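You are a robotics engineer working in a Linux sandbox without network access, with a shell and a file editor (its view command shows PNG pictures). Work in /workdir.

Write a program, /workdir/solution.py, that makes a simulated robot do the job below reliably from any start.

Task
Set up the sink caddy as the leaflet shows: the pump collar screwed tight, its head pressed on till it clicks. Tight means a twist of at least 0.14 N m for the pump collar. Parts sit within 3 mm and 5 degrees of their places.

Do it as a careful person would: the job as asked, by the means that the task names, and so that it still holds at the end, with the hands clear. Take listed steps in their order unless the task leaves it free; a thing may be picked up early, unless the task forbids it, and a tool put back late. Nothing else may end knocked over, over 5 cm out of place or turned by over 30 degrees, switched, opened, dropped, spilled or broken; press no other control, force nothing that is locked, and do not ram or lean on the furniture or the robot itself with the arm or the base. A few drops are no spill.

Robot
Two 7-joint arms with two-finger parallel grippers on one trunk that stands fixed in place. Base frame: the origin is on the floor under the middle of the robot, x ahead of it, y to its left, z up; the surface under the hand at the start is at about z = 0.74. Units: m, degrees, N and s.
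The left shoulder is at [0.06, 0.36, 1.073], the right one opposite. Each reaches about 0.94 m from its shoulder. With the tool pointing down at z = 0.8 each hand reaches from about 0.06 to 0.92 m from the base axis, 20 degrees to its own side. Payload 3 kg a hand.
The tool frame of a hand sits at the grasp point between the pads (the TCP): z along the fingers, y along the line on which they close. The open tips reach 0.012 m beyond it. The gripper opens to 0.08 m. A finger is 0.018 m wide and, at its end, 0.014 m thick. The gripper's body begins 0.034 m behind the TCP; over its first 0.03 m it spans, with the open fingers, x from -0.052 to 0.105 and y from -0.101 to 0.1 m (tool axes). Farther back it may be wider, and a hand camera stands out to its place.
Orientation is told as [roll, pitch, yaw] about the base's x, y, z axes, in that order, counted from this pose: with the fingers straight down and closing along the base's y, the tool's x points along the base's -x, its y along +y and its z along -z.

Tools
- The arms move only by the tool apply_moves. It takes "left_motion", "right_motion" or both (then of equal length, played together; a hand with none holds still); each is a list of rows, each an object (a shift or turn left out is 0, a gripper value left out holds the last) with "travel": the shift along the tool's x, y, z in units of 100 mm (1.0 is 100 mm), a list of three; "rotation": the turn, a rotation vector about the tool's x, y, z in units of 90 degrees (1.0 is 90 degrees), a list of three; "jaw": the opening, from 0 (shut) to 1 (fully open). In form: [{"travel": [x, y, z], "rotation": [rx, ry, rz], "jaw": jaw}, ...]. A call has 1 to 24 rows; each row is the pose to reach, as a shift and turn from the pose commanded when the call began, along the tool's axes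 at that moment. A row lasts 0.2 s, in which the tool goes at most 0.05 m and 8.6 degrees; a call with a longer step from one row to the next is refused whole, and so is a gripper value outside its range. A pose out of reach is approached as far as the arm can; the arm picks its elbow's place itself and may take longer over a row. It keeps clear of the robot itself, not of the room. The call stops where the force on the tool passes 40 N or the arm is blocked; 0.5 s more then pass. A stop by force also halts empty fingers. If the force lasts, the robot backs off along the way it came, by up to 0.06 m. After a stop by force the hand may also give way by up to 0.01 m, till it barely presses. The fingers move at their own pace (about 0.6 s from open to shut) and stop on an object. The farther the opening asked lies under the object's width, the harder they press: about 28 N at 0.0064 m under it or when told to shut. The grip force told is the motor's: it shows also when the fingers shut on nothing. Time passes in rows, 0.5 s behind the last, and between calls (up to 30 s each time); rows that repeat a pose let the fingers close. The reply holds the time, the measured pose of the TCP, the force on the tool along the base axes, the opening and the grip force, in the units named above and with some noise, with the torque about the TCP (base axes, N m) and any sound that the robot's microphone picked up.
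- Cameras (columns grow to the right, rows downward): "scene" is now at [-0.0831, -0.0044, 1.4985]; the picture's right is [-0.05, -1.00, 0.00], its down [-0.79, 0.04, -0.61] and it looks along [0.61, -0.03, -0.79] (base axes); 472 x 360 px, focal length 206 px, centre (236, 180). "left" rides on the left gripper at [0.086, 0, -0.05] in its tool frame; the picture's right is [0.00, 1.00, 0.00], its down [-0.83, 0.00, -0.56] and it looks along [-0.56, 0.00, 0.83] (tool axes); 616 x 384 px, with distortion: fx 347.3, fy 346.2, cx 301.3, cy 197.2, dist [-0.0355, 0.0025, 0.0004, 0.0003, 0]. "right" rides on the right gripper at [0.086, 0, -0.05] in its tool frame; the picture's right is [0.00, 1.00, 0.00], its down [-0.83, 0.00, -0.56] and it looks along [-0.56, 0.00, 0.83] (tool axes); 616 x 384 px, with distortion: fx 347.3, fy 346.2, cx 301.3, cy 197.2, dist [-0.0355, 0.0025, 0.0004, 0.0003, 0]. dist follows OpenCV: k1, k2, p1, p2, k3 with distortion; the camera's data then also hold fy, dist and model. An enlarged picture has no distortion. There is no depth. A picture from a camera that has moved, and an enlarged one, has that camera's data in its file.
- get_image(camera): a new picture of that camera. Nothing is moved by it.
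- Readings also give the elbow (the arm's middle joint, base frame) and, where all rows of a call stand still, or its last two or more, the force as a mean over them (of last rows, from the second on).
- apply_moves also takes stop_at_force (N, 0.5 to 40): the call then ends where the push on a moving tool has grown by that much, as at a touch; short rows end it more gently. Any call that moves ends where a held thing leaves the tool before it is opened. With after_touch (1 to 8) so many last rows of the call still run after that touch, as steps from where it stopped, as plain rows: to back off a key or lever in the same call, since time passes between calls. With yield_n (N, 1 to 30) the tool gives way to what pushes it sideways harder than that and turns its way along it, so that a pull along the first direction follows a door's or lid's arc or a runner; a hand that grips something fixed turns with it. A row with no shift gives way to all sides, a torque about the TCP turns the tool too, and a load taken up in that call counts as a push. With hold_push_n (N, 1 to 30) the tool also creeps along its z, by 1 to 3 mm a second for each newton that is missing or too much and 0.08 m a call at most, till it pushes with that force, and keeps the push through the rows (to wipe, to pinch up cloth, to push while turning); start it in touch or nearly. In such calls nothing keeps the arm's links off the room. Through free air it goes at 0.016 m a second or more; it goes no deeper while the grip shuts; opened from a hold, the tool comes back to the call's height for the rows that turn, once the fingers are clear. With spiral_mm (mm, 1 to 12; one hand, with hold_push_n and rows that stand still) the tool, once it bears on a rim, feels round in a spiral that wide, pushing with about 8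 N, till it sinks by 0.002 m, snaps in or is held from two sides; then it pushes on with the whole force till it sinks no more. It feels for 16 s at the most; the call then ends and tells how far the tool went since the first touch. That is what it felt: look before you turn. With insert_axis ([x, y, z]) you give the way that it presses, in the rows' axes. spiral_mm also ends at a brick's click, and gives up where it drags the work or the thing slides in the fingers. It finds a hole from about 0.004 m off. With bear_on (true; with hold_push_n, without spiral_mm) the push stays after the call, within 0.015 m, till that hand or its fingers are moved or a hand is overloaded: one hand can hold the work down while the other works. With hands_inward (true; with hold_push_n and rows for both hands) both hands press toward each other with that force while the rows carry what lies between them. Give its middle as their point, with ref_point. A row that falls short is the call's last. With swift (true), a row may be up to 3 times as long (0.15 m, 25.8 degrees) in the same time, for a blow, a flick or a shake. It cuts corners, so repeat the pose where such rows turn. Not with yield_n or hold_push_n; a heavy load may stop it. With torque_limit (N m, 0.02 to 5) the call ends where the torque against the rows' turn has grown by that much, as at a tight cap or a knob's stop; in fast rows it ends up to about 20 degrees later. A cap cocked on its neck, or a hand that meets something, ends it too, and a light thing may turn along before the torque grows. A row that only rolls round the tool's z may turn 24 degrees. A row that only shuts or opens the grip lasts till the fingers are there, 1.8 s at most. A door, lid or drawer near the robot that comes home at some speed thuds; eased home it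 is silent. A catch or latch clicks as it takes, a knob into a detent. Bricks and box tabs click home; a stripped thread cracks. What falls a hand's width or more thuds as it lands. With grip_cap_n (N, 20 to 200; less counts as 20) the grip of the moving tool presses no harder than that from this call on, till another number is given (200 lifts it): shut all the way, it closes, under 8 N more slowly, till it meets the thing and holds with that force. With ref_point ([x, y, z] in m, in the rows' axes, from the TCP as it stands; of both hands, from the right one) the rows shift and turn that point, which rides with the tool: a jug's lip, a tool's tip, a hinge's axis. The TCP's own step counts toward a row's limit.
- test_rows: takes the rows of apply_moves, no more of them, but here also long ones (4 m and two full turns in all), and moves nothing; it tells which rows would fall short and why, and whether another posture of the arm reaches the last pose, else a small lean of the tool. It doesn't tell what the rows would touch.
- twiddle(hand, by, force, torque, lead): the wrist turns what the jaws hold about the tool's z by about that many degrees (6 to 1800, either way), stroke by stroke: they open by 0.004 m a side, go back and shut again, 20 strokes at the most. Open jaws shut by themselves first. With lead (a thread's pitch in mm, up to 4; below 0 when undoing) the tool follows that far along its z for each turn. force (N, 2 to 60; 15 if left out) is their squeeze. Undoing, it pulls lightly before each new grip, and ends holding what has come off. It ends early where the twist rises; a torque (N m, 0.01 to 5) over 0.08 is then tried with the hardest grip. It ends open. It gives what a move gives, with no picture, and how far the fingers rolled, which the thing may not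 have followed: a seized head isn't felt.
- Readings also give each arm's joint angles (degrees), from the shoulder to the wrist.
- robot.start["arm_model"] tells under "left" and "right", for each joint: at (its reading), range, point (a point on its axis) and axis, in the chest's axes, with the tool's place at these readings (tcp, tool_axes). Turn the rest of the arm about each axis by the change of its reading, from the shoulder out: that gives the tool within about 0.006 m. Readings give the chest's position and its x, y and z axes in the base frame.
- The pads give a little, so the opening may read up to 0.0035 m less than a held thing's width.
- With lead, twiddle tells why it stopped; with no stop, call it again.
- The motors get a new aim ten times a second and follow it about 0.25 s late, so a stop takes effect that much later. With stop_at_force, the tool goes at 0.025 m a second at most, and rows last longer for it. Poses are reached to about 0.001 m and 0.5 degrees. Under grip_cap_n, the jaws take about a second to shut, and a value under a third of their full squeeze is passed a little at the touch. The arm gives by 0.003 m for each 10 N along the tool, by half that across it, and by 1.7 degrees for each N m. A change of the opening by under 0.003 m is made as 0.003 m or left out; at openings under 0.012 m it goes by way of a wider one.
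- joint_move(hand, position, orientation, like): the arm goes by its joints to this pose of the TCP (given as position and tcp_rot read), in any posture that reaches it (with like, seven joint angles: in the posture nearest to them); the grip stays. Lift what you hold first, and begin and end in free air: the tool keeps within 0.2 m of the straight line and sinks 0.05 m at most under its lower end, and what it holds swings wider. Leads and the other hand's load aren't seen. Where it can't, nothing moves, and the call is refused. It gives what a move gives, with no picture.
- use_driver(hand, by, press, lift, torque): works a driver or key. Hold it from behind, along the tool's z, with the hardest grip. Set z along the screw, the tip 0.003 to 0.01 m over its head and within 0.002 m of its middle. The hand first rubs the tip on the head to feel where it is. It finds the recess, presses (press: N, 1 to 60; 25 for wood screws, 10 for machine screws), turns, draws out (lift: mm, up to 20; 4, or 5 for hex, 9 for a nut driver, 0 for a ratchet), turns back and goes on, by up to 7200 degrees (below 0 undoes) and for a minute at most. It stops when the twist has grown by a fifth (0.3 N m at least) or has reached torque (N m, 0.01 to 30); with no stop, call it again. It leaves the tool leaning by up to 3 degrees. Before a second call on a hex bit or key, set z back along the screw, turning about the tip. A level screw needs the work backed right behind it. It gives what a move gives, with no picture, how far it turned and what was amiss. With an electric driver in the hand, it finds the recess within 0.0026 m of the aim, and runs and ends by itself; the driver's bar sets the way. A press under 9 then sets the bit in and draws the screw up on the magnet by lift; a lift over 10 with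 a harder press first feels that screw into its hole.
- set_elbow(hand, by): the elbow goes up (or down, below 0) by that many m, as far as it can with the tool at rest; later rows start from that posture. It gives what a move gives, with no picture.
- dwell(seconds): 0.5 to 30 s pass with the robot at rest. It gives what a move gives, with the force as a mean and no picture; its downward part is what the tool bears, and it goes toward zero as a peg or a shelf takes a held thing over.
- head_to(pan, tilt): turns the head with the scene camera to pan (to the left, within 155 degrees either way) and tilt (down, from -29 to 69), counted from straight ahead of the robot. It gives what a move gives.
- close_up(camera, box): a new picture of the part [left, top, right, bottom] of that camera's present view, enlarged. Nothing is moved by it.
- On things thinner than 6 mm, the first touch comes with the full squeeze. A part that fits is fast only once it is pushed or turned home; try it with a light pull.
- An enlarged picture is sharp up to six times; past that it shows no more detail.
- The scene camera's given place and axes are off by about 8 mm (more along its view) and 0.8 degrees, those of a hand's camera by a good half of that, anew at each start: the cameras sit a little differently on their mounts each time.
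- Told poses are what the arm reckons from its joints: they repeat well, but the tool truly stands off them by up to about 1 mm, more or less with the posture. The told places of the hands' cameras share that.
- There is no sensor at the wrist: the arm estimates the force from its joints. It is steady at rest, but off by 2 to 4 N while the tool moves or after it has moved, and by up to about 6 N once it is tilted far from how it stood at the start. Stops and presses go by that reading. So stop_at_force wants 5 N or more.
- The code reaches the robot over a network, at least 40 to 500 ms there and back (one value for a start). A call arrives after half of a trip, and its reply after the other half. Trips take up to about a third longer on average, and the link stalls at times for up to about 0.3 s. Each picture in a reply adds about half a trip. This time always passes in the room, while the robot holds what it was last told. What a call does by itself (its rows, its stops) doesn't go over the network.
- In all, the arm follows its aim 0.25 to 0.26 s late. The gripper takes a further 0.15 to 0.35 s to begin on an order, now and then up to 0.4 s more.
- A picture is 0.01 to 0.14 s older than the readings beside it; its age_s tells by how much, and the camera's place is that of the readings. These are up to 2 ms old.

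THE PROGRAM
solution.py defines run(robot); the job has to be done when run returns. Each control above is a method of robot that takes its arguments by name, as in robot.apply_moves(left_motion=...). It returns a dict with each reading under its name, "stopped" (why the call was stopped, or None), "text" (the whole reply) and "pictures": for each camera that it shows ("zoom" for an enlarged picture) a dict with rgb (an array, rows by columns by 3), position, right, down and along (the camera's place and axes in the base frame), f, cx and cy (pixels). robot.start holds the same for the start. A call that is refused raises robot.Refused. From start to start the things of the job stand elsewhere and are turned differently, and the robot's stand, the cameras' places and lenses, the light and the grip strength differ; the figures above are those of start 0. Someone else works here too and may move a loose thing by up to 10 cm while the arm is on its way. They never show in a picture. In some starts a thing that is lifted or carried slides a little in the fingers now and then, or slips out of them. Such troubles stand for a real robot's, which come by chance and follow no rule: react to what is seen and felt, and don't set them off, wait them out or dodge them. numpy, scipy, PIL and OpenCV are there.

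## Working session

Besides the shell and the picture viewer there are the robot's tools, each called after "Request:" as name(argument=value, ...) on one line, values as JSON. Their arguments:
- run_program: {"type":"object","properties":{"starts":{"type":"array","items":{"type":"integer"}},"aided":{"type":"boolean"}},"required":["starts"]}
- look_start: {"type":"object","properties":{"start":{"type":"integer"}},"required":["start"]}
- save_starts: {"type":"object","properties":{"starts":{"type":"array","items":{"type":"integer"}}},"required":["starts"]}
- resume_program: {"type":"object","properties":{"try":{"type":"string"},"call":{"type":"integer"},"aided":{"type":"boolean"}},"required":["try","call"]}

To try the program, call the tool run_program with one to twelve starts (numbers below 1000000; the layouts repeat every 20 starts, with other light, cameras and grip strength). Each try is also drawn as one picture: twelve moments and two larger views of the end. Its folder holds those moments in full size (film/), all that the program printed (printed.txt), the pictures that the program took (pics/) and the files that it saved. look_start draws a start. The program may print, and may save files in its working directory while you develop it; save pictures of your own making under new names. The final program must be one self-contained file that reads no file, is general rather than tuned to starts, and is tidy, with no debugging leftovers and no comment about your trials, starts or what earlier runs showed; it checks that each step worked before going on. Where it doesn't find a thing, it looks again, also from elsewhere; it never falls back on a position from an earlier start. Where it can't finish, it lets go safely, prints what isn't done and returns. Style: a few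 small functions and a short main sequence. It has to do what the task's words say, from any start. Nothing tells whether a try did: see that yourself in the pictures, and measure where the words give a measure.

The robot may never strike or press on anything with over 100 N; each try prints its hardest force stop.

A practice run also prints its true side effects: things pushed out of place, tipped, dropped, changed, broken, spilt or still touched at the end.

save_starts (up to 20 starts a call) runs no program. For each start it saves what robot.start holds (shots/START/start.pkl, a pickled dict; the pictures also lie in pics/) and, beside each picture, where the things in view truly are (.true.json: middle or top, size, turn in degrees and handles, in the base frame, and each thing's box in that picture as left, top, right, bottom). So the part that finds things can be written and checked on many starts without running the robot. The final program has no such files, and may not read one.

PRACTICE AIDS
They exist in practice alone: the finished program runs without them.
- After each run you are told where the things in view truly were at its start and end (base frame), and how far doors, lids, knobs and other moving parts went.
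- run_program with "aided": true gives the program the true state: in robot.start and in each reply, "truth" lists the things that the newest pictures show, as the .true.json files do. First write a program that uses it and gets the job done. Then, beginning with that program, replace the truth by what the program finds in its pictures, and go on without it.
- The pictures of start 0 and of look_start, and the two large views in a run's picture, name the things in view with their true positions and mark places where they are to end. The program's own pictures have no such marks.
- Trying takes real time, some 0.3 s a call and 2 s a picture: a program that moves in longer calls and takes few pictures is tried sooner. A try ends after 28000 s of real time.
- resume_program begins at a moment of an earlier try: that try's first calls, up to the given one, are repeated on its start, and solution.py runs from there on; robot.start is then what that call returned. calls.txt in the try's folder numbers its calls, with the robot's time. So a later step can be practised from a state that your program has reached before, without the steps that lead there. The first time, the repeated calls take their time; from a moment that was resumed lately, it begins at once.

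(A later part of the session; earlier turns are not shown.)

```bash
cd /workdir; cat > solution.py <<'EOF'
import numpy as np, cv2
def run(robot):
    t=[x for x in robot.start['truth'] if x['name']=='caddy leaflet'][0]
    print(robot.start['truth'])
    b=t['box']
    r=robot.get_image(camera='scene')
    r=robot.close_up(camera='scene', box=[195,74,290,150])
    print(r['text'])
    r=robot.close_up(camera='scene', box=[195,74,250,115])
    r=robot.close_up(camera='scene', box=[235,74,290,115])
    r=robot.close_up(camera='scene', box=[195,110,250,150])
    r=robot.close_up(camera='scene', box=[235,110,290,150])
    r=robot.close_up(camera='right', box=[290,190,616,384])
    r=robot.close_up(camera='right', box=[260,0,560,180])
    r=robot.close_up(camera='left', box=[40,0,300,180])
    r=robot.close_up(camera='left', box=[120,190,270,280])
    r=robot.close_up(camera='left', box=[240,130,530,260])
    r=robot.close_up(camera='scene', box=[145,135,305,215])
    r=robot.close_up(camera='scene', box=[160,175,225,215])
    r=robot.close_up(camera='scene', box=[205,160,265,200])
    print({k:v for k,v in r['pictures']['zoom'].items() if k!='rgb'}, r['pictures']['zoom']['rgb'].shape)
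    print([m for m in dir(robot)])
EOF
```

```text
(no output)
```

Request:
run_program(starts=[0], aided=true)

```text
start 0: the program crashed; ended at 0 s after 0 calls; force stops 0; side effects: none; picture: runs/003_start0/film.png
truly, at the start (base frame, m): sink caddy middle [0.568, -0.198, 0.757], turned -83.0 degrees; cloth rail middle [0.605, 0.23, 0.822], turned 0.0 degrees; drip grid middle [0.387, 0.215, 0.761], turned -160.0 degrees; pink scourer middle [0.505, 0.245, 0.797], turned -90.0 degrees; brush cup middle [0.418, 0.068, 0.759], turned 46.0 degrees; palm brush middle [0.654, 0.26, 0.778], turned -122.0 degrees; amber bottle middle [0.515, 0.048, 0.801], turned 81.0 degrees; pump collar middle [0.705, 0.049, 0.756], turned 158.0 degrees; pump head middle [0.46, -0.072, 0.752], turned -1.0 degrees; caddy parts board middle [0.535, 0.15, 0.789], turned -90.0 degrees; caddy leaflet middle [0.842, -0.09, 0.873], turned -83.0 degrees
truly, at the end (base frame, m): sink caddy middle [0.568, -0.198, 0.757], turned -83.0 degrees; cloth rail middle [0.605, 0.23, 0.822], turned 0.0 degrees; drip grid middle [0.387, 0.215, 0.761], turned -160.0 degrees; pink scourer middle [0.505, 0.245, 0.797], turned -90.0 degrees; brush cup middle [0.418, 0.068, 0.759], turned 46.0 degrees; palm brush middle [0.654, 0.26, 0.778], turned -122.0 degrees; amber bottle middle [0.515, 0.048, 0.801], turned 81.0 degrees; pump collar middle [0.705, 0.049, 0.756], turned 158.0 degrees; pump head middle [0.46, -0.072, 0.752], turned -1.0 degrees; caddy parts board middle [0.535, 0.15, 0.789], turned -90.0 degrees; caddy leaflet middle [0.842, -0.09, 0.873], turned -83.0 degrees
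[{'name': 'sink caddy', 'centre': [0.568, -0.198, 0.757], 'size': [0.25, 0.13, 0.034], 'yaw': -83.0, 'tilt': 0, 'foot_top_z': [0.74, 0.774]}, {'name': 'cloth rail', 'centre': [0.605, 0.23, 0.822], 'size': [0.008, 0.19, 0.14], 'yaw': 0.0, 'tilt': 0, 'foot_top_z': [0.752, 0.892]}, {'name': 'drip grid', 'centre': [0.387, 0.215, 0.761], 'size': [0.038, 0.088, 0.042], 'yaw': -160.0, 'tilt': 0, 'foot_top_z': [0.74, 0.782]}, {'name': 'pink scourer', 'centre': [0.505, 0.245, 0.797], 'size': [0.03, 0.068, 0.09], 'yaw': -90.0, 'tilt': 0, 'foot_top_z': [0.752, 0.842]}, {'name': 'brush cup', 'centre': [0.418, 0.068, 0.759], 'size': [0.054, 0.054, 0.038], 'yaw': 46.0, 'tilt': 0, 'foot_top_z': [0.74, 0.778]}, {'name': 'palm brush', 'centre': [0.654, 0.26, 0.778], 'size': [0.043, 0.043, 0.076], 'yaw': -122.0, 'tilt': 0, 'foot_top_z': [0.74, 0.816]}, {'name': 'amber bottle', 'centre': [0.515, 0.048, 0.801], 'size': [0.053, 0.053, 0.099], 'yaw': 81.0, 'tilt': 0, 'foot_top_z': [0.752, 0.851]}, {'name': 'pump collar', 'centre': [0.705, 0.049, 0.756], 'size': [0.033, 0.033, 0.111], 'yaw': 158.0, 'tilt': 89, 'foot_top_z': [0.735, 0.776]}, {'name': 'pump head', 'centre': [0.46, -0.072, 0.752], 'size': [0.025, 0.055, 0.022], 'yaw': -1.0, 'tilt': 31, 'foot_top_z': [0.728, 0.775]}, {'name': 'caddy parts board', 'centre': [0.535, 0.15, 0.789], 'size': [0.4, 0.18, 0.098], 'yaw': -90.0, 'tilt': 0, 'foot_top_z': [0.74, 0.838]}, {'name': 'caddy leaflet', 'centre': [0.842, -0.09, 0.873], 'size': [0.42, 0.193, 0.265], 'yaw': -83.0, 'tilt': 0, 'foot_top_z': [0.74, 1.005]}]
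Traceback (most recent call last):
  File "solution.py", line 5, in run
    b=t['box']
      ~^^^^^^^
KeyError: 'box'
```

```bash
cd /workdir; sed -i "/b=t\['box'\]/d; /print(robot.start\['truth'\])/d; /t=\[x for/d" solution.py
```

```text
(no output)
```

Request:
run_program(starts=[0], aided=true)

```text
start 0: the program ran to its end; ended at 2 s after 14 calls; force stops 0; side effects: none; picture: runs/004_start0/film.png
truly, at the start (base frame, m): sink caddy middle [0.568, -0.198, 0.757], turned -83.0 degrees; cloth rail middle [0.605, 0.23, 0.822], turned 0.0 degrees; drip grid middle [0.387, 0.215, 0.761], turned -160.0 degrees; pink scourer middle [0.505, 0.245, 0.797], turned -90.0 degrees; brush cup middle [0.418, 0.068, 0.759], turned 46.0 degrees; palm brush middle [0.654, 0.26, 0.778], turned -122.0 degrees; amber bottle middle [0.515, 0.048, 0.801], turned 81.0 degrees; pump collar middle [0.705, 0.049, 0.756], turned 158.0 degrees; pump head middle [0.46, -0.072, 0.752], turned -1.0 degrees; caddy parts board middle [0.535, 0.15, 0.789], turned -90.0 degrees; caddy leaflet middle [0.842, -0.09, 0.873], turned -83.0 degrees
truly, at the end (base frame, m): sink caddy middle [0.568, -0.198, 0.757], turned -83.0 degrees; cloth rail middle [0.605, 0.23, 0.822], turned 0.0 degrees; drip grid middle [0.387, 0.215, 0.761], turned -160.0 degrees; pink scourer middle [0.505, 0.245, 0.797], turned -90.0 degrees; brush cup middle [0.418, 0.068, 0.759], turned 46.0 degrees; palm brush middle [0.654, 0.26, 0.778], turned -122.0 degrees; amber bottle middle [0.515, 0.048, 0.801], turned 81.0 degrees; pump collar middle [0.705, 0.049, 0.756], turned 158.0 degrees; pump head middle [0.46, -0.072, 0.752], turned -1.0 degrees; caddy parts board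 middle [0.535, 0.15, 0.789], turned -90.0 degrees; caddy leaflet middle [0.842, -0.09, 0.873], turned -83.0 degrees
4.74 times; it has an f, cx and cy of its own
{'position': array([-0.0831, -0.0044,  1.4985]), 'right': array([-0.0549, -0.9985,  0.    ]), 'down': array([-0.7926,  0.0436, -0.6082]), 'along': array([ 0.6073, -0.0334, -0.7938]), 'f': 1616.3, 'cx': 243.9, 'cy': 180.0, 'age_s': 0.109} (360, 472, 3)
['Refused', '__class__', '__delattr__', '__dict__', '__dir__', '__doc__', '__eq__', '__firstlineno__', '__format__', '__ge__', '__getattr__', '__getattribute__', '__getstate__', '__gt__', '__hash__', '__init__', '__init_subclass__', '__le__', '__lt__', '__module__', '__ne__', '__new__', '__reduce__', '__reduce_ex__', '__repr__', '__setattr__', '__sizeof__', '__static_attributes__', '__str__', '__subclasshook__', '__weakref__', '_answer', '_n', 'start']
```

```bash
cd /workdir; ls -R runs/004_start0; cat runs/004_start0/calls.txt; python3 -c "
import cv2,glob,numpy as np
fs=sorted(glob.glob('runs/004_start0/pics/*zoom*.png'))
print([(f,cv2.imread(f).shape) for f in fs])
def pad(im,h,w):
    o=np.zeros((h,w,3),np.uint8); o[:im.shape[0],:im.shape[1]]=im; return o
ims=[cv2.resize(cv2.imread(f),None,fx=2,fy=2,interpolation=cv2.INTER_CUBIC) for f in fs[1:5]]
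cv2.imwrite('dev/leaf.png',np.vstack([np.hstack(ims[:2]),np.hstack(ims[2:])]))
ims=[pad(cv2.imread(f),384,616) for f in fs[5:]]
ims+= [ims[0]*0]*(9-len(ims))
cv2.imwrite('dev/parts.png',np.vstack([np.hstack(ims[i*3:i*3+3]) for i in range(3)]))
"
```

```text
runs/004_start0:
calls.txt
film
film.png
pics
printed.txt
solution.py

runs/004_start0/film:
00_0s.png
01_0s.png
02_0s.png
03_0s.png
04_0s.png
05_0s.png
06_0s.png
07_0s.png
08_0s.png
09_2s.png
10_2s.png
11_2s.png

runs/004_start0/pics:
000_left.json
000_left.png
000_right.json
000_right.png
000_scene.json
000_scene.png
001_scene.json
001_scene.png
002_zoom.json
002_zoom.png
003_zoom.json
003_zoom.png
004_zoom.json
004_zoom.png
005_zoom.json
005_zoom.png
006_zoom.json
006_zoom.png
007_zoom.json
007_zoom.png
008_zoom.json
008_zoom.png
009_zoom.json
009_zoom.png
010_zoom.json
010_zoom.png
011_zoom.json
011_zoom.png
012_zoom.json
012_zoom.png
013_zoom.json
013_zoom.png
014_zoom.json
014_zoom.png
1 0.1 s get_image
2 0.3 s close_up
3 0.4 s close_up
4 0.6 s close_up
5 0.7 s close_up
6 0.9 s close_up
7 1.1 s close_up
8 1.3 s close_up
9 1.4 s close_up
10 1.6 s close_up
11 1.8 s close_up
12 1.9 s close_up
13 2.1 s close_up
14 2.2 s close_up
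[('runs/004_start0/pics/002_zoom.png', (360, 472, 3)), ('runs/004_start0/pics/003_zoom.png', (360, 472, 3)), ('runs/004_start0/pics/004_zoom.png', (360, 472, 3)), ('runs/004_start0/pics/005_zoom.png', (360, 472, 3)), ('runs/004_start0/pics/006_zoom.png', (360, 472, 3)), ('runs/004_start0/pics/007_zoom.png', (385, 616, 3)), ('runs/004_start0/pics/008_zoom.png', (385, 616, 3)), ('runs/004_start0/pics/009_zoom.png', (385, 616, 3)), ('runs/004_start0/pics/010_zoom.png', (385, 616, 3)), ('runs/004_start0/pics/011_zoom.png', (385, 616, 3)), ('runs/004_start0/pics/012_zoom.png', (360, 472, 3)), ('runs/004_start0/pics/013_zoom.png', (360, 472, 3)), ('runs/004_start0/pics/014_zoom.png', (360, 472, 3))]Traceback (most recent call last):
  File "<string>", line 9, in <module>
    ims=[pad(cv2.imread(f),384,616) for f in fs[5:]]
         ~~~^^^^^^^^^^^^^^^^^^^^^^^
  File "<string>", line 6, in pad
    o=np.zeros((h,w,3),np.uint8); o[:im.shape[0],:im.shape[1]]=im; return o
                                  ~^^^^^^^^^^^^^^^^^^^^^^^^^^^
ValueError: could not broadcast input array from shape (385,616,3) into shape (384,616,3)
```

View /workdir/dev/leaf.png

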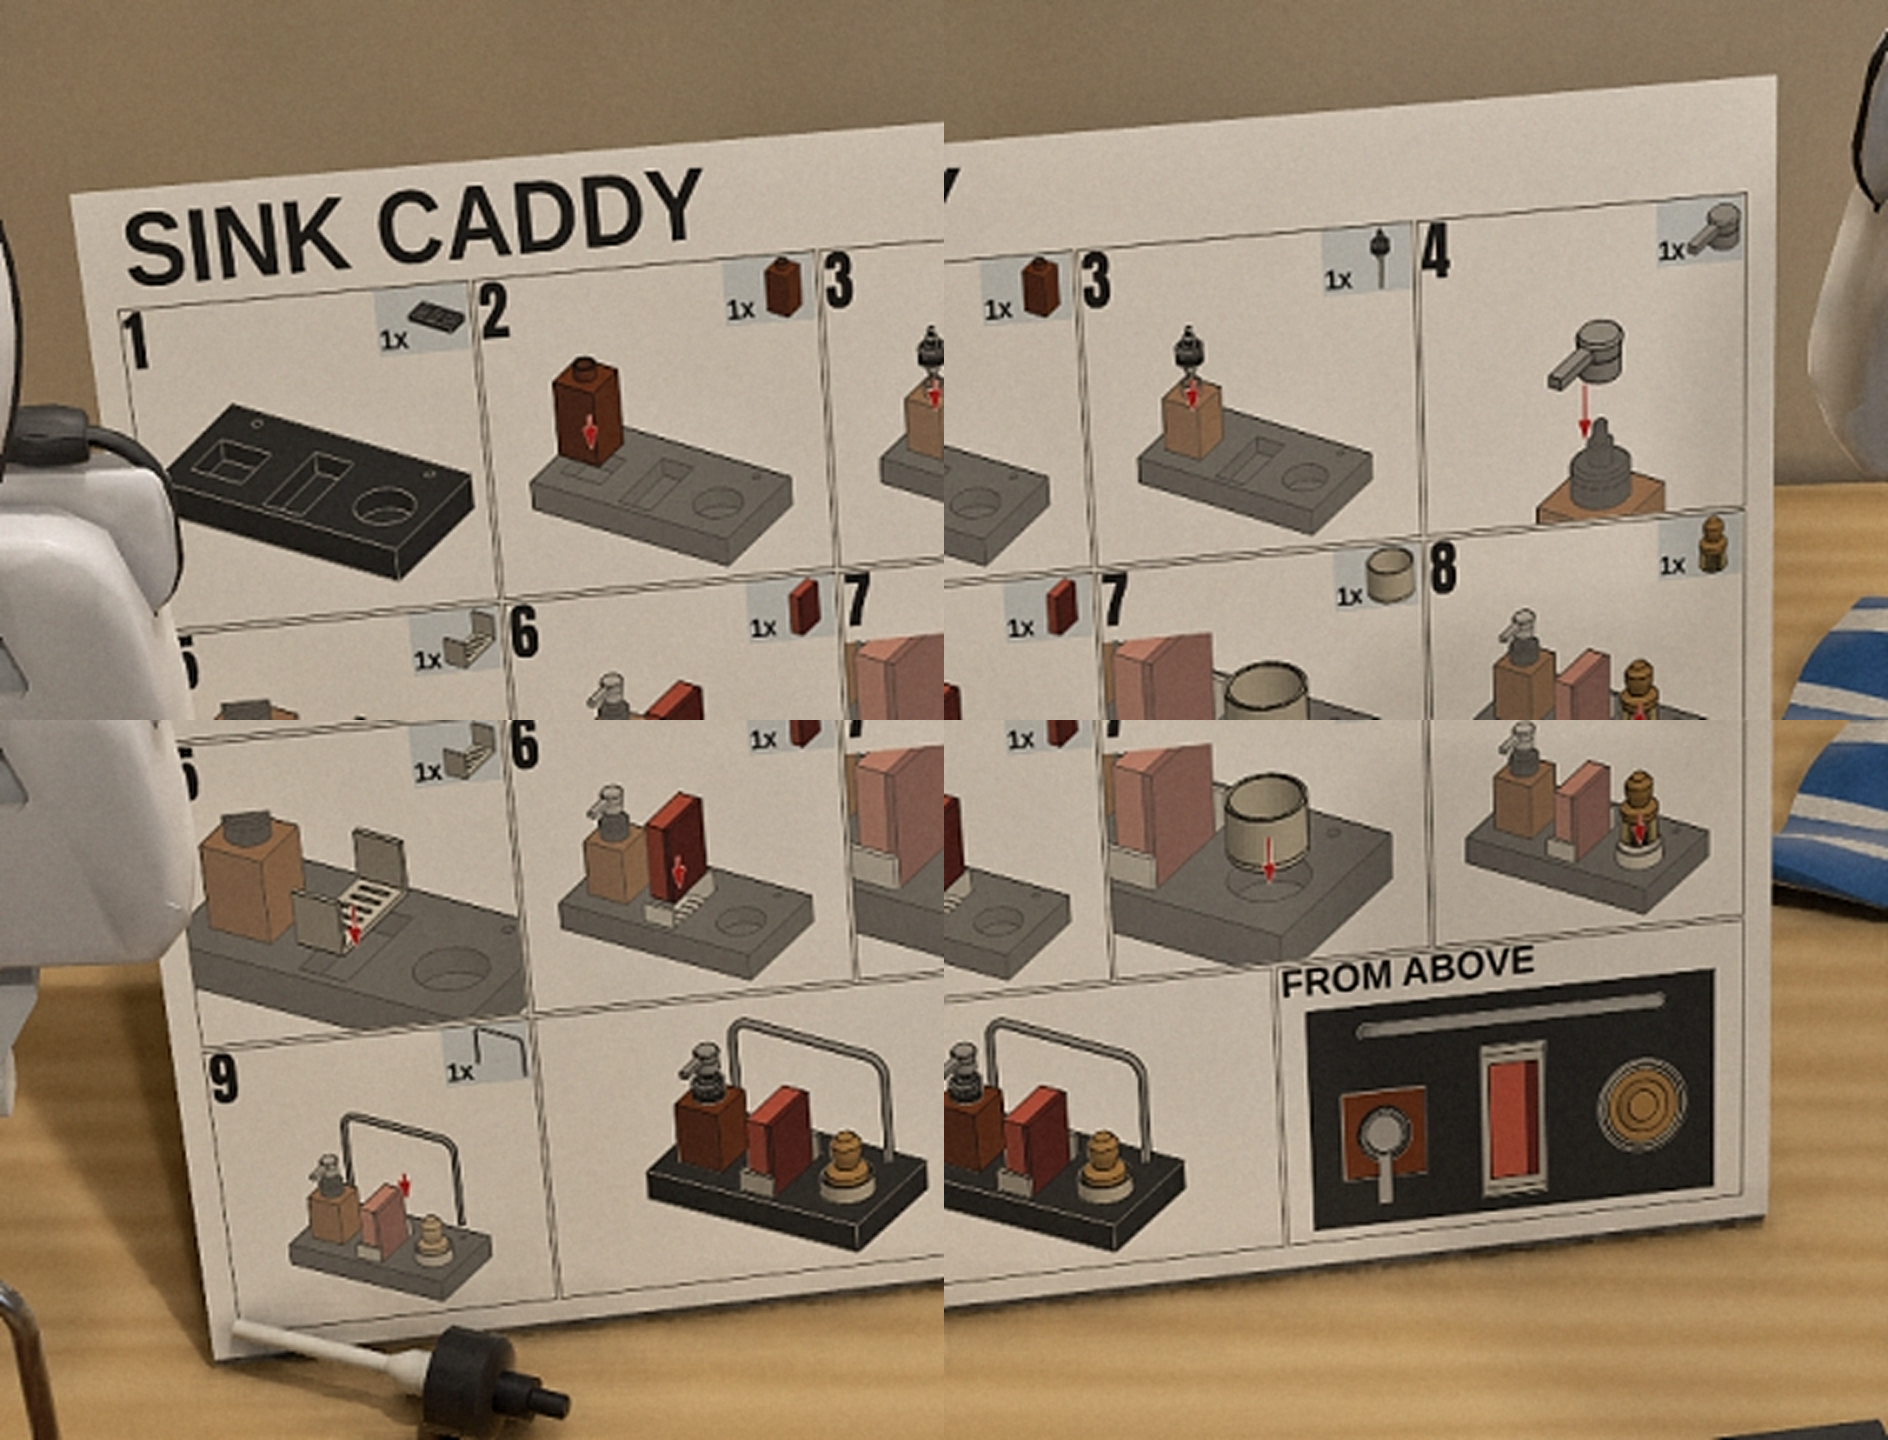

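View /workdir/dev/parts.png

```text
The path /workdir/dev/parts.png does not exist. Please provide a valid path.
```

```bash
cd /workdir; cat > dev/mont.py <<'EOF'
import cv2,sys,numpy as np,glob,os
def mont(fs,out,cols=3,w=616,h=385,label=True):
    ims=[]
    for f in fs:
        im=cv2.imread(f) if isinstance(f,str) else f
        s=min(w/im.shape[1],h/im.shape[0])
        im=cv2.resize(im,(int(im.shape[1]*s),int(im.shape[0]*s)),interpolation=cv2.INTER_AREA if s<1 else cv2.INTER_CUBIC)
        o=np.zeros((h,w,3),np.uint8); o[:im.shape[0],:im.shape[1]]=im
        if label and isinstance(f,str): cv2.putText(o,os.path.basename(f)[:-4],(4,14),0,0.5,(0,255,255),1)
        ims.append(o)
    while len(ims)%cols: ims.append(ims[0]*0)
    cv2.imwrite(out,np.vstack([np.hstack(ims[i:i+cols]) for i in range(0,len(ims),cols)]))
if __name__=='__main__':
    out=sys.argv[1]; cols=int(sys.argv[2]); w=int(sys.argv[3])
    mont(sys.argv[4:],out,cols,w,int(w*385/616))
EOF
python3 dev/mont.py dev/parts.png 3 616 runs/004_start0/pics/0{07,08,09,10,11,12,13,14}_zoom.png runs/004_start0/film/11_2s.png
```

```text
(no output)
```

View /workdir/dev/parts.png

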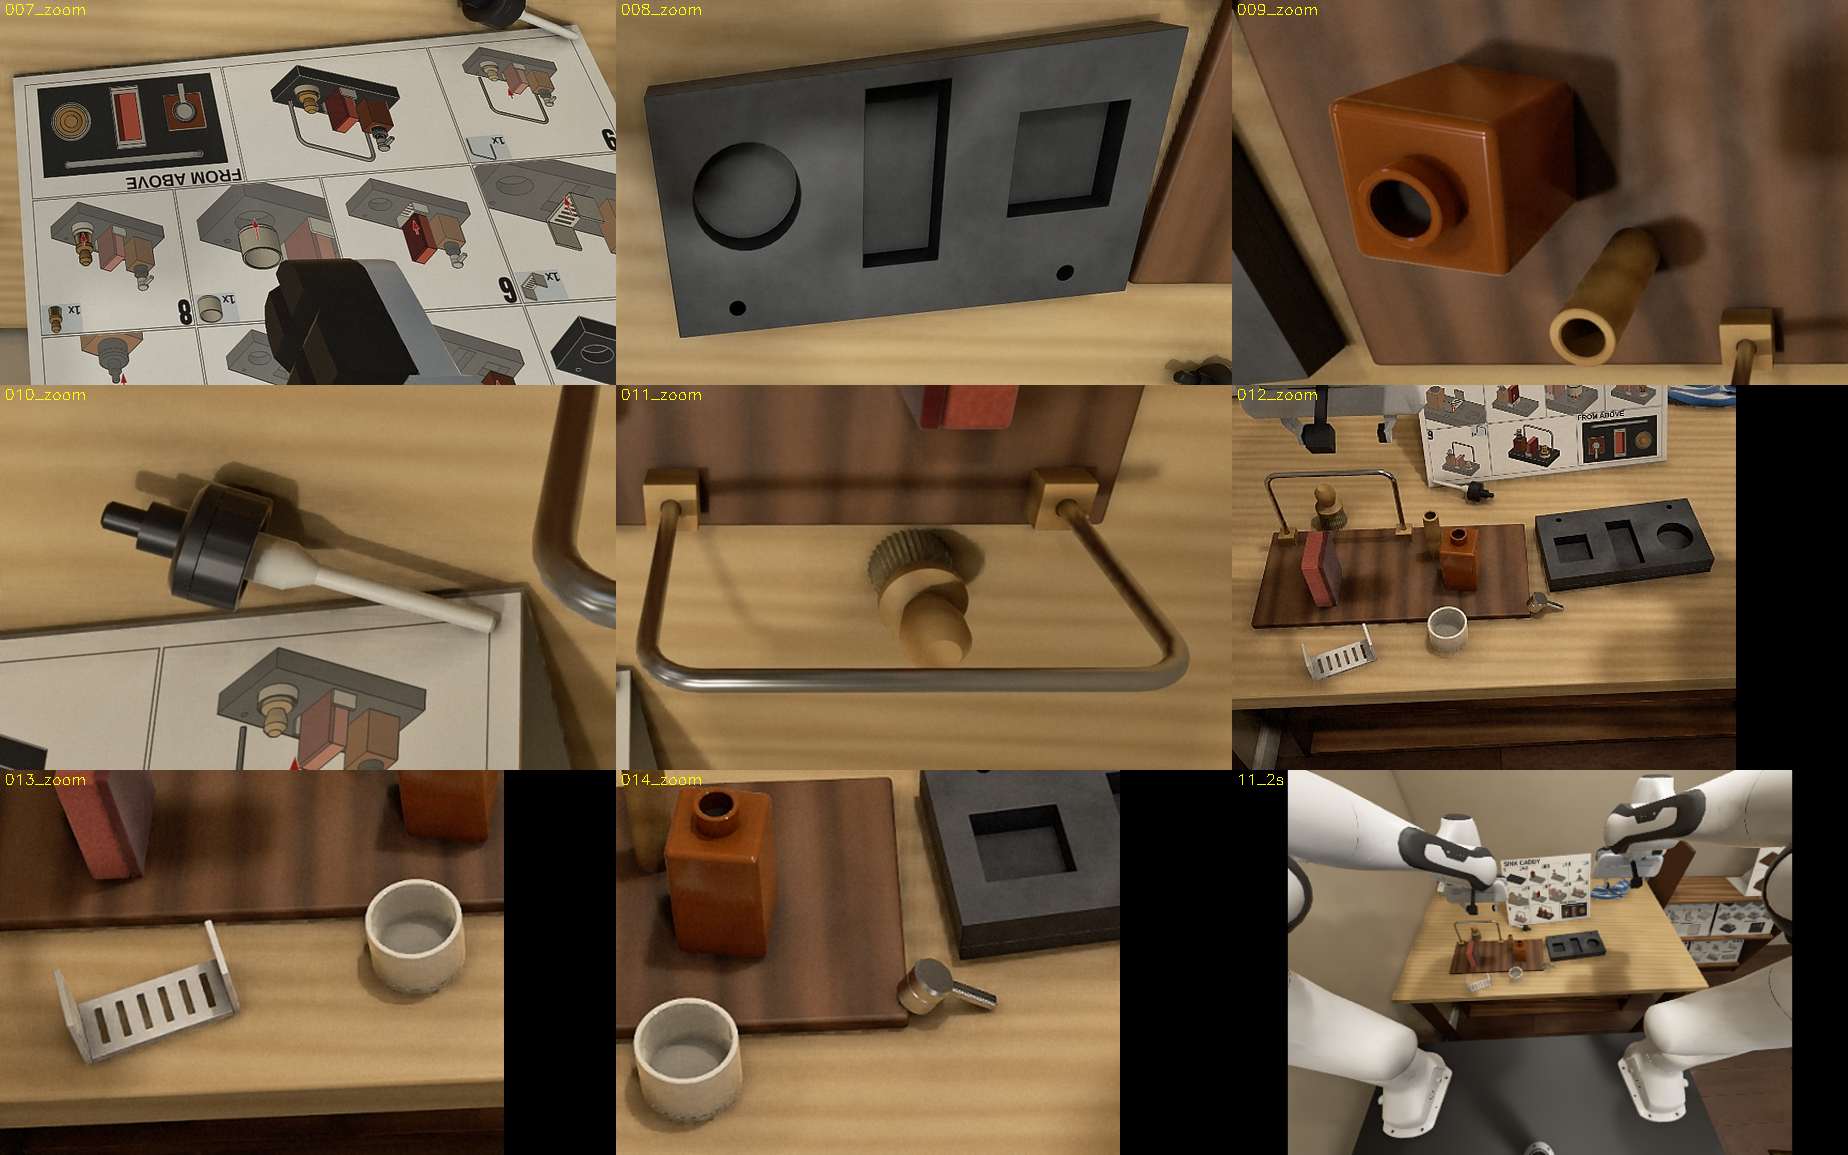

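View /workdir/runs/004_start0/film.png

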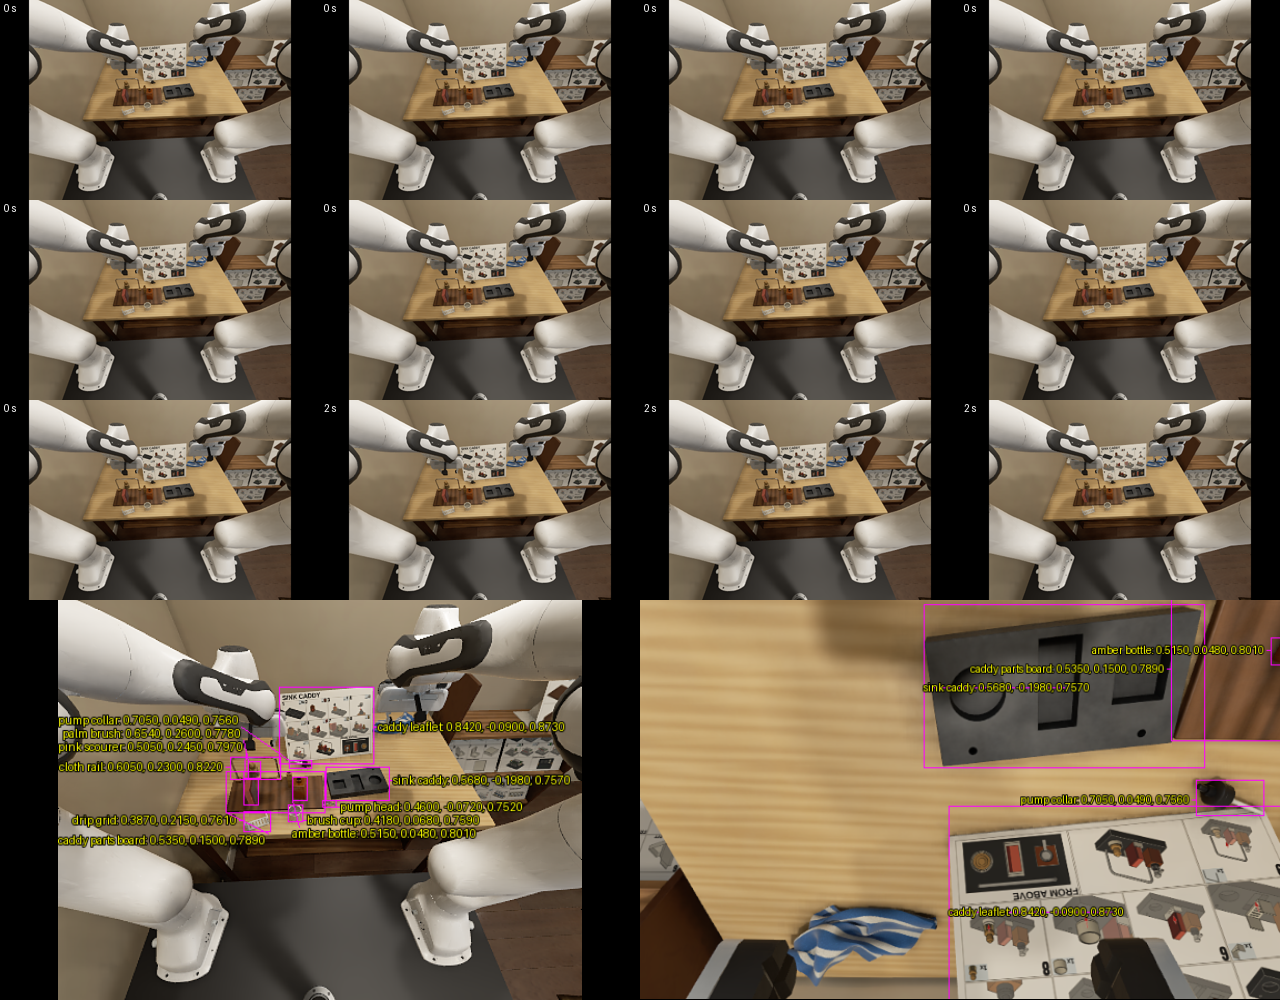

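```bash
cd /workdir; cat > dev/basic.py <<'EOF'
import numpy as np, cv2, time, pickle
from scipy.spatial.transform import Rotation as Rot
DOWN=np.diag([-1.,1,-1])
def pose(p,R=np.eye(3)):
    T=np.eye(4); T[:3,:3]=R; T[:3,3]=p; return T
def rpy(r,p,y): return Rot.from_euler('xyz',[r,p,y],degrees=True).as_matrix()@DOWN
inv=np.linalg.inv
class B:
    def __init__(s,robot): s.r=robot; s.last=robot.start; s.st=dict(robot.start); s.log=[]
    def call(s,name,**k):
        t=time.time(); r=getattr(s.r,name)(**k); s.last=r; s.st.update(r)
        s.dt=time.time()-t
        return r
    def T(s,h): return pose(s.st[h+'_position'],rpy(*s.st[h+'_tcp_rot']))
    def rows(s,h,G,step=0.045,ang=8,jaw=None):
        D=inv(s.T(h))@G; rv=Rot.from_matrix(D[:3,:3]).as_rotvec(degrees=True)
        n=int(max(1,np.ceil(np.linalg.norm(D[:3,3])/step),np.ceil(np.linalg.norm(rv)/ang)))
        return [dict(travel=list(D[:3,3]*10*i/n),rotation=list(rv/90*i/n),**({} if jaw is None else dict(jaw=jaw))) for i in range(1,n+1)]
    def go(s,h,G,step=0.045,ang=8,jaw=None,**k):
        while True:
            rows=s.rows(h,G,step,ang,jaw)
            r=s.call('apply_moves',**{h+'_motion':rows[:24]},**k)
            if len(rows)<=24 or r['stopped']: break
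        E=inv(G)@s.T(h)
        print('go',h,'t',r['t'],'real %.1f'%s.dt,'err',np.round(E[:3,3]*1e3,1),np.round(Rot.from_matrix(E[:3,:3]).as_rotvec(degrees=True),2),'F',r[h+'_force'],r['stopped'],list(r.get('pictures',{})), r[h+'_joint angles'])
        return r
    def jaw(s,h,w,**k):
        r=s.call('apply_moves',**{h+'_motion':[dict(jaw=w/0.08)]},**k)
        print('jaw',h,w,r[h+'_gripper_width'],r[h+'_finger_force'],r['stopped'])
        return r
EOF
cat dev/basic.py > solution.py; cat >> solution.py <<'EOF'
def run(robot):
    b=B(robot)
    r=b.go('left',pose([0.45,0.12,1.05],rpy(0,0,0)))
    print(r['text'])
    r=b.go('left',pose([0.45,0.12,1.05],rpy(0,0,0)))
    r=b.go('left',pose([0.45,0.12,1.05],rpy(0,20,-40)))
    r=b.go('left',pose([0.45,0.12,1.05],rpy(0,20,-40)))
    r=b.call('get_image',camera='left'); print(b.dt, r['text'], r.keys())
    r=b.call('close_up',camera='left',box=[100,100,300,225]); print(b.dt, r['text'], r.keys())
    r=b.call('test_rows',left_motion=[dict(travel=[-8,0,0])]); print(b.dt, r['text'], r.keys())
    r=b.call('test_rows',left_motion=[dict(travel=[-1,0,0])]); print(b.dt, r['text'], r.keys())
    r=b.call('dwell',seconds=0.5); print(b.dt, r['text'], r.keys())
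    r=b.call('joint_move',hand='left',position=[0.45,0.25,1.05],orientation=[0,0,0]); print(b.dt, r['text'], r.keys())
    r=b.call('joint_move',hand='left',position=[0.45,0.25,1.05],orientation=[0,0,170]); print(b.dt, r['text'], r.keys())
    r=b.call('joint_move',hand='left',position=[0.45,0.25,1.05],orientation=[0,0,-120]); print(b.dt, r['text'], r.keys())
    r=b.call('joint_move',hand='left',position=[0.45,0.25,1.05],orientation=[0,0,0]); print(b.dt, r['text'], r.keys())
    r=b.call('set_elbow',hand='left',by=-0.1); print(b.dt, r['text'], r.keys())
    r=b.go('left',pose([0.45,0.2,1.05],rpy(0,0,0)))
    r=b.go('left',pose([0.45,0.3,1.05],rpy(0,0,0)))
    b.jaw('left',0.03); b.jaw('left',0.0); b.jaw('left',0.08)
    r=b.call('head_to',pan=0,tilt=35); print(b.dt, r['text'], r.keys(), list(r['pictures']))
EOF
```

```text
(no output)
```

Request:
run_program(starts=[0])

```text
start 0: the program ran to its end; ended at 26 s after 20 calls; force stops 0; side effects: none; picture: runs/005_start0/film.png
truly, at the start (base frame, m): sink caddy middle [0.568, -0.198, 0.757], turned -83.0 degrees; cloth rail middle [0.605, 0.23, 0.822], turned 0.0 degrees; drip grid middle [0.387, 0.215, 0.761], turned -160.0 degrees; pink scourer middle [0.505, 0.245, 0.797], turned -90.0 degrees; brush cup middle [0.418, 0.068, 0.759], turned 46.0 degrees; palm brush middle [0.654, 0.26, 0.778], turned -122.0 degrees; amber bottle middle [0.515, 0.048, 0.801], turned 81.0 degrees; pump collar middle [0.705, 0.049, 0.756], turned 158.0 degrees; pump head middle [0.46, -0.072, 0.752], turned -1.0 degrees; caddy parts board middle [0.535, 0.15, 0.789], turned -90.0 degrees; caddy leaflet middle [0.842, -0.09, 0.873], turned -83.0 degrees
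truly, at the end (base frame, m): sink caddy middle [0.568, -0.198, 0.757], turned -83.0 degrees; cloth rail middle [0.605, 0.23, 0.822], turned 0.0 degrees; drip grid middle [0.387, 0.215, 0.761], turned -160.0 degrees; pink scourer middle [0.505, 0.245, 0.797], turned -90.0 degrees; brush cup middle [0.418, 0.068, 0.759], turned 46.0 degrees; palm brush middle [0.654, 0.26, 0.778], turned -122.0 degrees; amber bottle middle [0.515, 0.048, 0.801], turned 81.0 degrees; pump collar middle [0.705, 0.049, 0.756], turned 158.0 degrees; pump head middle [0.46, -0.072, 0.752], turned -1.0 degrees; caddy parts board middle [0.535, 0.15, 0.789], turned -90.0 degrees; caddy leaflet middle [0.842, -0.09, 0.873], turned -83.0 degrees
tilt: [-3.1, 52.5]
hardest press of base, trunk or arm so far: 130 N
stops so far: 3
stopped (left hand): the arm was blocked (forearm on something outside); the commanded pose is now the measured one dict_keys(['stopped', 'text', 't', 'left_position', 'left_tcp_rot', 'left_force', 'left_moment', 'left_gripper_width', 'left_finger_force', 'left_joint angles', 'left_elbow', 'left hand out of reach, approached as far as the arm can', 'right_position', 'right_tcp_rot', 'right_force', 'right_moment', 'right_gripper_width', 'right_finger_force', 'right_joint angles', 'right_elbow', 'the left forearm leant on something, up to 134 N', 'chest position', 'chest axes', 'head pan, tilt', 'hardest press of base, trunk or arm so far', 'stops so far', 'stopped (left hand)', 'pictures'])
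go left t 19.4 real 1.4 err [ 0.2 -0.6  0.2] [0. 0. 0.] F [0.7, -1.1, 0.2] None [] [52.9, -23.4, -29.1, 143.3, -13.1, 58.1, 32.9]
go left t 20.6 real 1.8 err [ -0.2 -42.1   1.2] [0.1 0.1 0.3] F [0.1, -1.5, -0.4] stopped in row 3 (left hand): the arm was blocked (forearm on something outside); the commanded pose is now the measured one [] [49.2, -28.3, -33.0, 146.2, -17.3, 59.3, 28.2]
jaw left 0.03 0.03 0.0 None
jaw left 0.0 0.0 21.7 None
jaw left 0.08 0.0799 0.0 None
1.65095853805542 t: 26.0
left_position: [0.4504, 0.2579, 1.049]
left_tcp_rot: [0.0, 0.0, -0.1]
left_force: [0.8, -1.3, -0.7]
left_moment: [0.07, 0.08, 0.01]
left_gripper_width: 0.0799
left_finger_force: 0.1
left_joint angles: [49.1, -28.2, -32.8, 146.1, -17.3, 59.3, 28.5]
left_elbow: [0.036, 0.456, 1.384]
right_position: [0.5418, -0.3042, 1.0859]
right_tcp_rot: [-0.1, 0.0, 0.0]
right_force: [0.3, 0.7, -1.5]
right_moment: [0.02, 0.04, -0.24]
right_gripper_width: 0.0799
right_finger_force: 0.0
right_joint angles: [1.6, -11.4, 4.8, 129.1, 1.0, 62.3, 5.8]
right_elbow: [0.0779, -0.353, 1.399]
chest position: [-0.0, 0.0001, 1.0729]
chest axes: [[1.0, 0.0, 0.0], [0.0, 1.0, 0.0], [0.0, 0.0, 1.0]]
head pan, tilt: [-0.1, 35.0]
hardest press of base, trunk or arm so far: 130 N
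stops so far: 4 dict_keys(['stopped', 'text', 't', 'left_position', 'left_tcp_rot', 'left_force', 'left_moment', 'left_gripper_width', 'left_finger_force', 'left_joint angles', 'left_elbow', 'right_position', 'right_tcp_rot', 'right_force', 'right_moment', 'right_gripper_width', 'right_finger_force', 'right_joint angles', 'right_elbow', 'chest position', 'chest axes', 'head pan, tilt', 'hardest press of base, trunk or arm so far', 'stops so far', 'pictures']) []
```

```bash
cd /workdir; cat runs/005_start0/printed.txt | grep -v -E "^(right_|chest|head|left_(force|moment|gripper|finger))" | cut -c1-420
```

```text
go left t 1.2 real 1.6 err [ 0.6  0.2 -0.3] [-0.1 -0.1 -0. ] F [0.3, -0.9, 0.0] None [] [19.0, -14.4, 12.2, 137.5, 3.5, 56.6, 29.0]
t: 1.2
left_position: [0.4494, 0.1202, 1.0503]
left_tcp_rot: [0.1, -0.1, 0.0]
left_joint angles: [19.0, -14.4, 12.2, 137.5, 3.5, 56.6, 29.0]
left_elbow: [0.0541, 0.3441, 1.3989]
left joints allow a turn about the tool's z of: [240.0, -90.0]
go left t 2.0 real 0.9 err [ 0.2  0.3 -0.4] [0. 0. 0.] F [0.0, -0.9, 0.1] None [] [19.0, -14.3, 12.1, 137.3, 3.6, 56.7, 28.8]
go left t 3.9 real 2.1 err [-1.4 -0.2  0.3] [ 0.  -0.1 -0. ] F [2.4, -1.1, -0.3] None [] [21.5, -2.0, 11.0, 121.6, -2.1, 80.1, -6.8]
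go left t 4.7 real 1.0 err [0.6 0.1 0.2] [ 0.1 -0.2  0. ] F [2.1, -0.9, -0.3] None [] [21.5, -2.4, 11.0, 121.9, -2.1, 80.1, -6.9]
0.7907137870788574 taken dict_keys(['stopped', 'text', 'taken', 'pictures'])
0.7401931285858154 3.03 times; it has an f, cx and cy of its own dict_keys(['stopped', 'text', '3.03 times; it has an f, cx and cy of its own', 'pictures'])
0.6443259716033936 left hand would fall short: row 1 (row 1: the arm is stretched; short by 0.515 m and 0.0 degrees; no clear posture reaches the last pose from here) dict_keys(['stopped', 'text', 'left hand would fall short', 'pictures'])
0.29471325874328613 every row is in reach dict_keys(['stopped', 'text', 'every row is in reach', 'pictures'])
1.1006598472595215 t: 6.3
left_position: [0.4496, 0.1204, 1.05]
left_tcp_rot: [-0.1, 19.8, -40.0]
left_mean force: [2.09, -0.93, -0.22]
left_joint angles: [21.5, -2.4, 11.0, 121.9, -2.1, 80.1, -6.9]
left_elbow: [0.1169, 0.321, 1.392]
2.192251443862915 t: 7.8
left_position: [0.4503, 0.2502, 1.0499]
left_tcp_rot: [-0.1, 0.1, 0.5]
left_joint angles: [11.7, -23.4, 3.8, 146.2, 1.9, 57.3, 14.6]
left_elbow: [0.0101, 0.3651, 1.3961]
3.812006711959839 t: 10.2
left_position: [0.4275, 0.257, 1.1316]
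left_tcp_rot: [7.2, -1.4, -60.2]
left_joint angles: [37.7, -37.3, -17.1, 144.6, -16.5, 66.8, -30.8]
left_elbow: [-0.0271, 0.4579, 1.3722]
the left forearm leant on something, up to 51 N
stops so far: 1
stopped (left hand): the arm was blocked (forearm on something outside); the commanded pose is now the measured one dict_keys(['stopped', 'text', 't', 'left_position', 'left_tcp_rot', 'left_force', 'left_moment', 'left_gripper_width', 'left_finger_force', 'left_joint angles', 'left_elbow', 'right_position', 'right_tcp_rot', 'right_force', 'right_moment', 'right_gripper_width', 'right_finger_force', 'right_joint angle
2.574089765548706 t: 12.0
left_position: [0.4297, 0.2595, 1.1304]
left_tcp_rot: [7.3, -1.2, -61.8]
left_joint angles: [34.2, -36.6, -14.5, 144.7, -14.7, 66.0, -34.3]
left_elbow: [-0.0311, 0.4471, 1.374]
the left forearm leant on something, up to 37 N
hardest press of base, trunk or arm so far: 37 N
stops so far: 2
stopped (left hand): the arm was blocked (forearm on something outside); the commanded pose is now the measured one dict_keys(['stopped', 'text', 't', 'left_position', 'left_tcp_rot', 'left_force', 'left_moment', 'left_gripper_width', 'left_finger_force', 'left_joint angles', 'left_elbow', 'right_position', 'right_tcp_rot', 'right_force', 'right_moment', 'right_gripper_width', 'right_finger_force', 'right_joint angle
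2.8939931392669678 t: 13.9
left_position: [0.45, 0.25, 1.0496]
left_tcp_rot: [0.0, 0.2, 0.1]
left_joint angles: [-5.1, -24.8, 19.9, 146.0, 9.8, 58.0, 8.0]
left_elbow: [0.0009, 0.3273, 1.3921]
hardest press of base, trunk or arm so far: 37 N
stops so far: 2 dict_keys(['stopped', 'text', 't', 'left_position', 'left_tcp_rot', 'left_force', 'left_moment', 'left_gripper_width', 'left_finger_force', 'left_joint angles', 'left_elbow', 'right_position', 'right_tcp_rot', 'right_force', 'right_moment', 'right_gripper_width', 'right_finger_force', 'right_joint angles', 'right_elbow', 'chest position', 'chest axes', 'head pan, tilt', 'hardest press of base, trunk o
5.614392995834351 t: 18.4
left_position: [0.4504, 0.2543, 1.0405]
left_tcp_rot: [1.4, 0.7, 0.4]
left_joint angles: [49.6, -26.4, -32.6, 146.0, -17.5, 59.1, 29.8]
left_elbow: [0.0427, 0.448, 1.3869]
left hand out of reach, approached as far as the arm can: row 1
the left forearm leant on something, up to 134 N
hardest press of base, trunk or arm so far: 130 N
stops so far: 3
stopped (left hand): the arm was blocked (forearm on something outside); the commanded pose is now the measured one dict_keys(['stopped', 'text', 't', 'left_position', 'left_tcp_rot', 'left_force', 'left_moment', 'left_gripper_width', 'left_finger_force', 'left_joint angles', 'left_elbow', 'left hand out of reach, approached as far as the arm can', 'right_position', 'right_tcp_rot', 'right_force', 'right_moment', 'ri
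go left t 19.4 real 1.4 err [ 0.2 -0.6  0.2] [0. 0. 0.] F [0.7, -1.1, 0.2] None [] [52.9, -23.4, -29.1, 143.3, -13.1, 58.1, 32.9]
go left t 20.6 real 1.8 err [ -0.2 -42.1   1.2] [0.1 0.1 0.3] F [0.1, -1.5, -0.4] stopped in row 3 (left hand): the arm was blocked (forearm on something outside); the commanded pose is now the measured one [] [49.2, -28.3, -33.0, 146.2, -17.3, 59.3, 28.2]
jaw left 0.03 0.03 0.0 None
jaw left 0.0 0.0 21.7 None
jaw left 0.08 0.0799 0.0 None
1.65095853805542 t: 26.0
left_position: [0.4504, 0.2579, 1.049]
left_tcp_rot: [0.0, 0.0, -0.1]
left_joint angles: [49.1, -28.2, -32.8, 146.1, -17.3, 59.3, 28.5]
left_elbow: [0.036, 0.456, 1.384]
hardest press of base, trunk or arm so far: 130 N
stops so far: 4 dict_keys(['stopped', 'text', 't', 'left_position', 'left_tcp_rot', 'left_force', 'left_moment', 'left_gripper_width', 'left_finger_force', 'left_joint angles', 'left_elbow', 'right_position', 'right_tcp_rot', 'right_force', 'right_moment', 'right_gripper_width', 'right_finger_force', 'right_joint angles', 'right_elbow', 'chest position', 'chest axes', 'head pan, tilt', 'hardest press of base, trunk o
```

View /workdir/runs/005_start0/film.png

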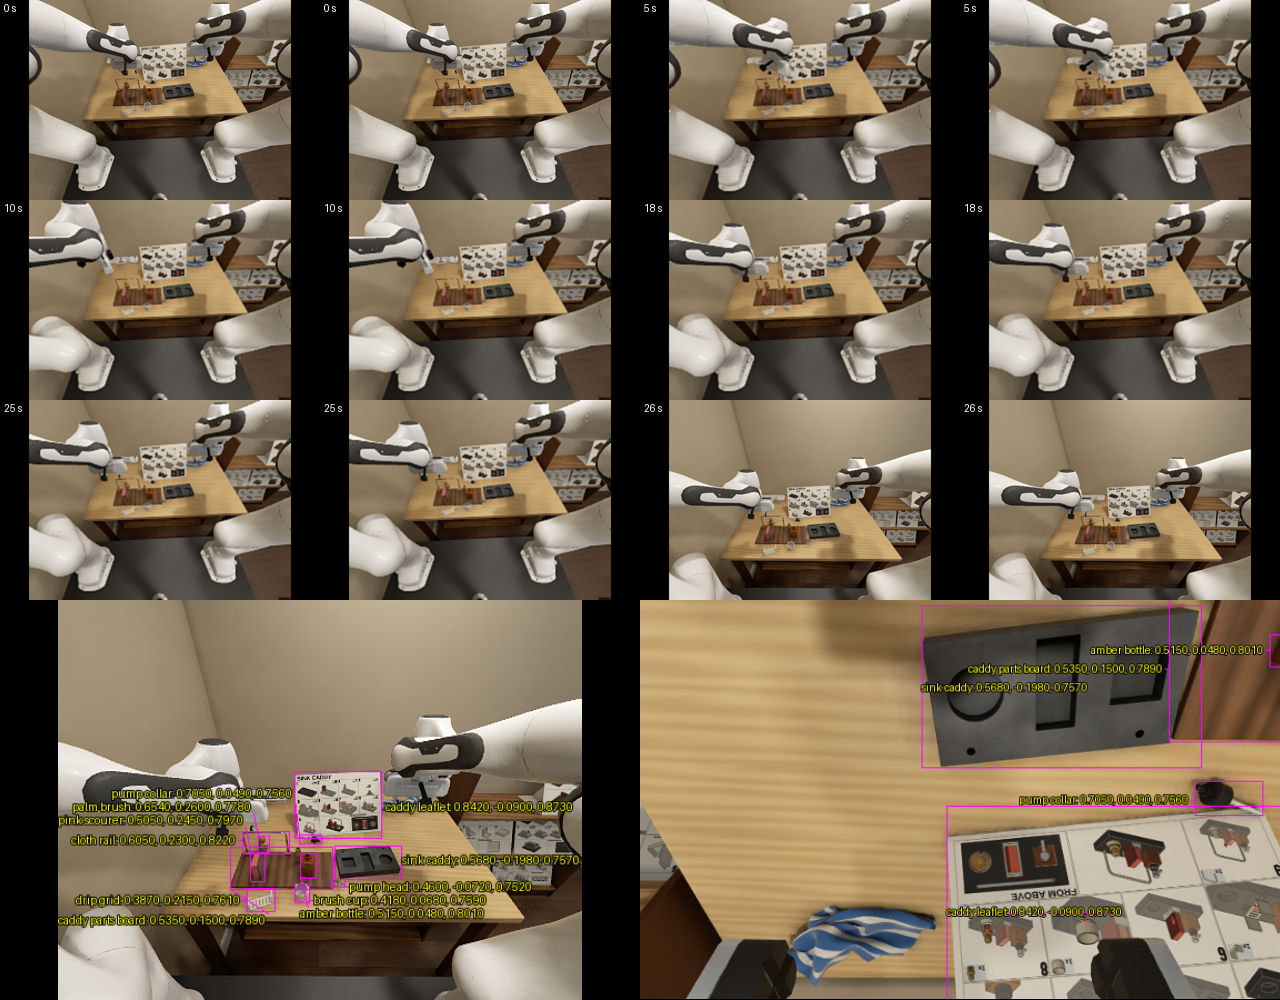

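```bash
cd /workdir; cat dev/basic.py > solution.py; cat >> solution.py <<'EOF'
def run(robot):
    b=B(robot)
    for pan,tilt in [(0,45),(45,45),(90,55),(135,45),(-50,45),(-110,45)]:
        r=b.call('head_to',pan=pan,tilt=tilt)
        r=b.call('get_image',camera='scene')
EOF
```

```text
(no output)
```

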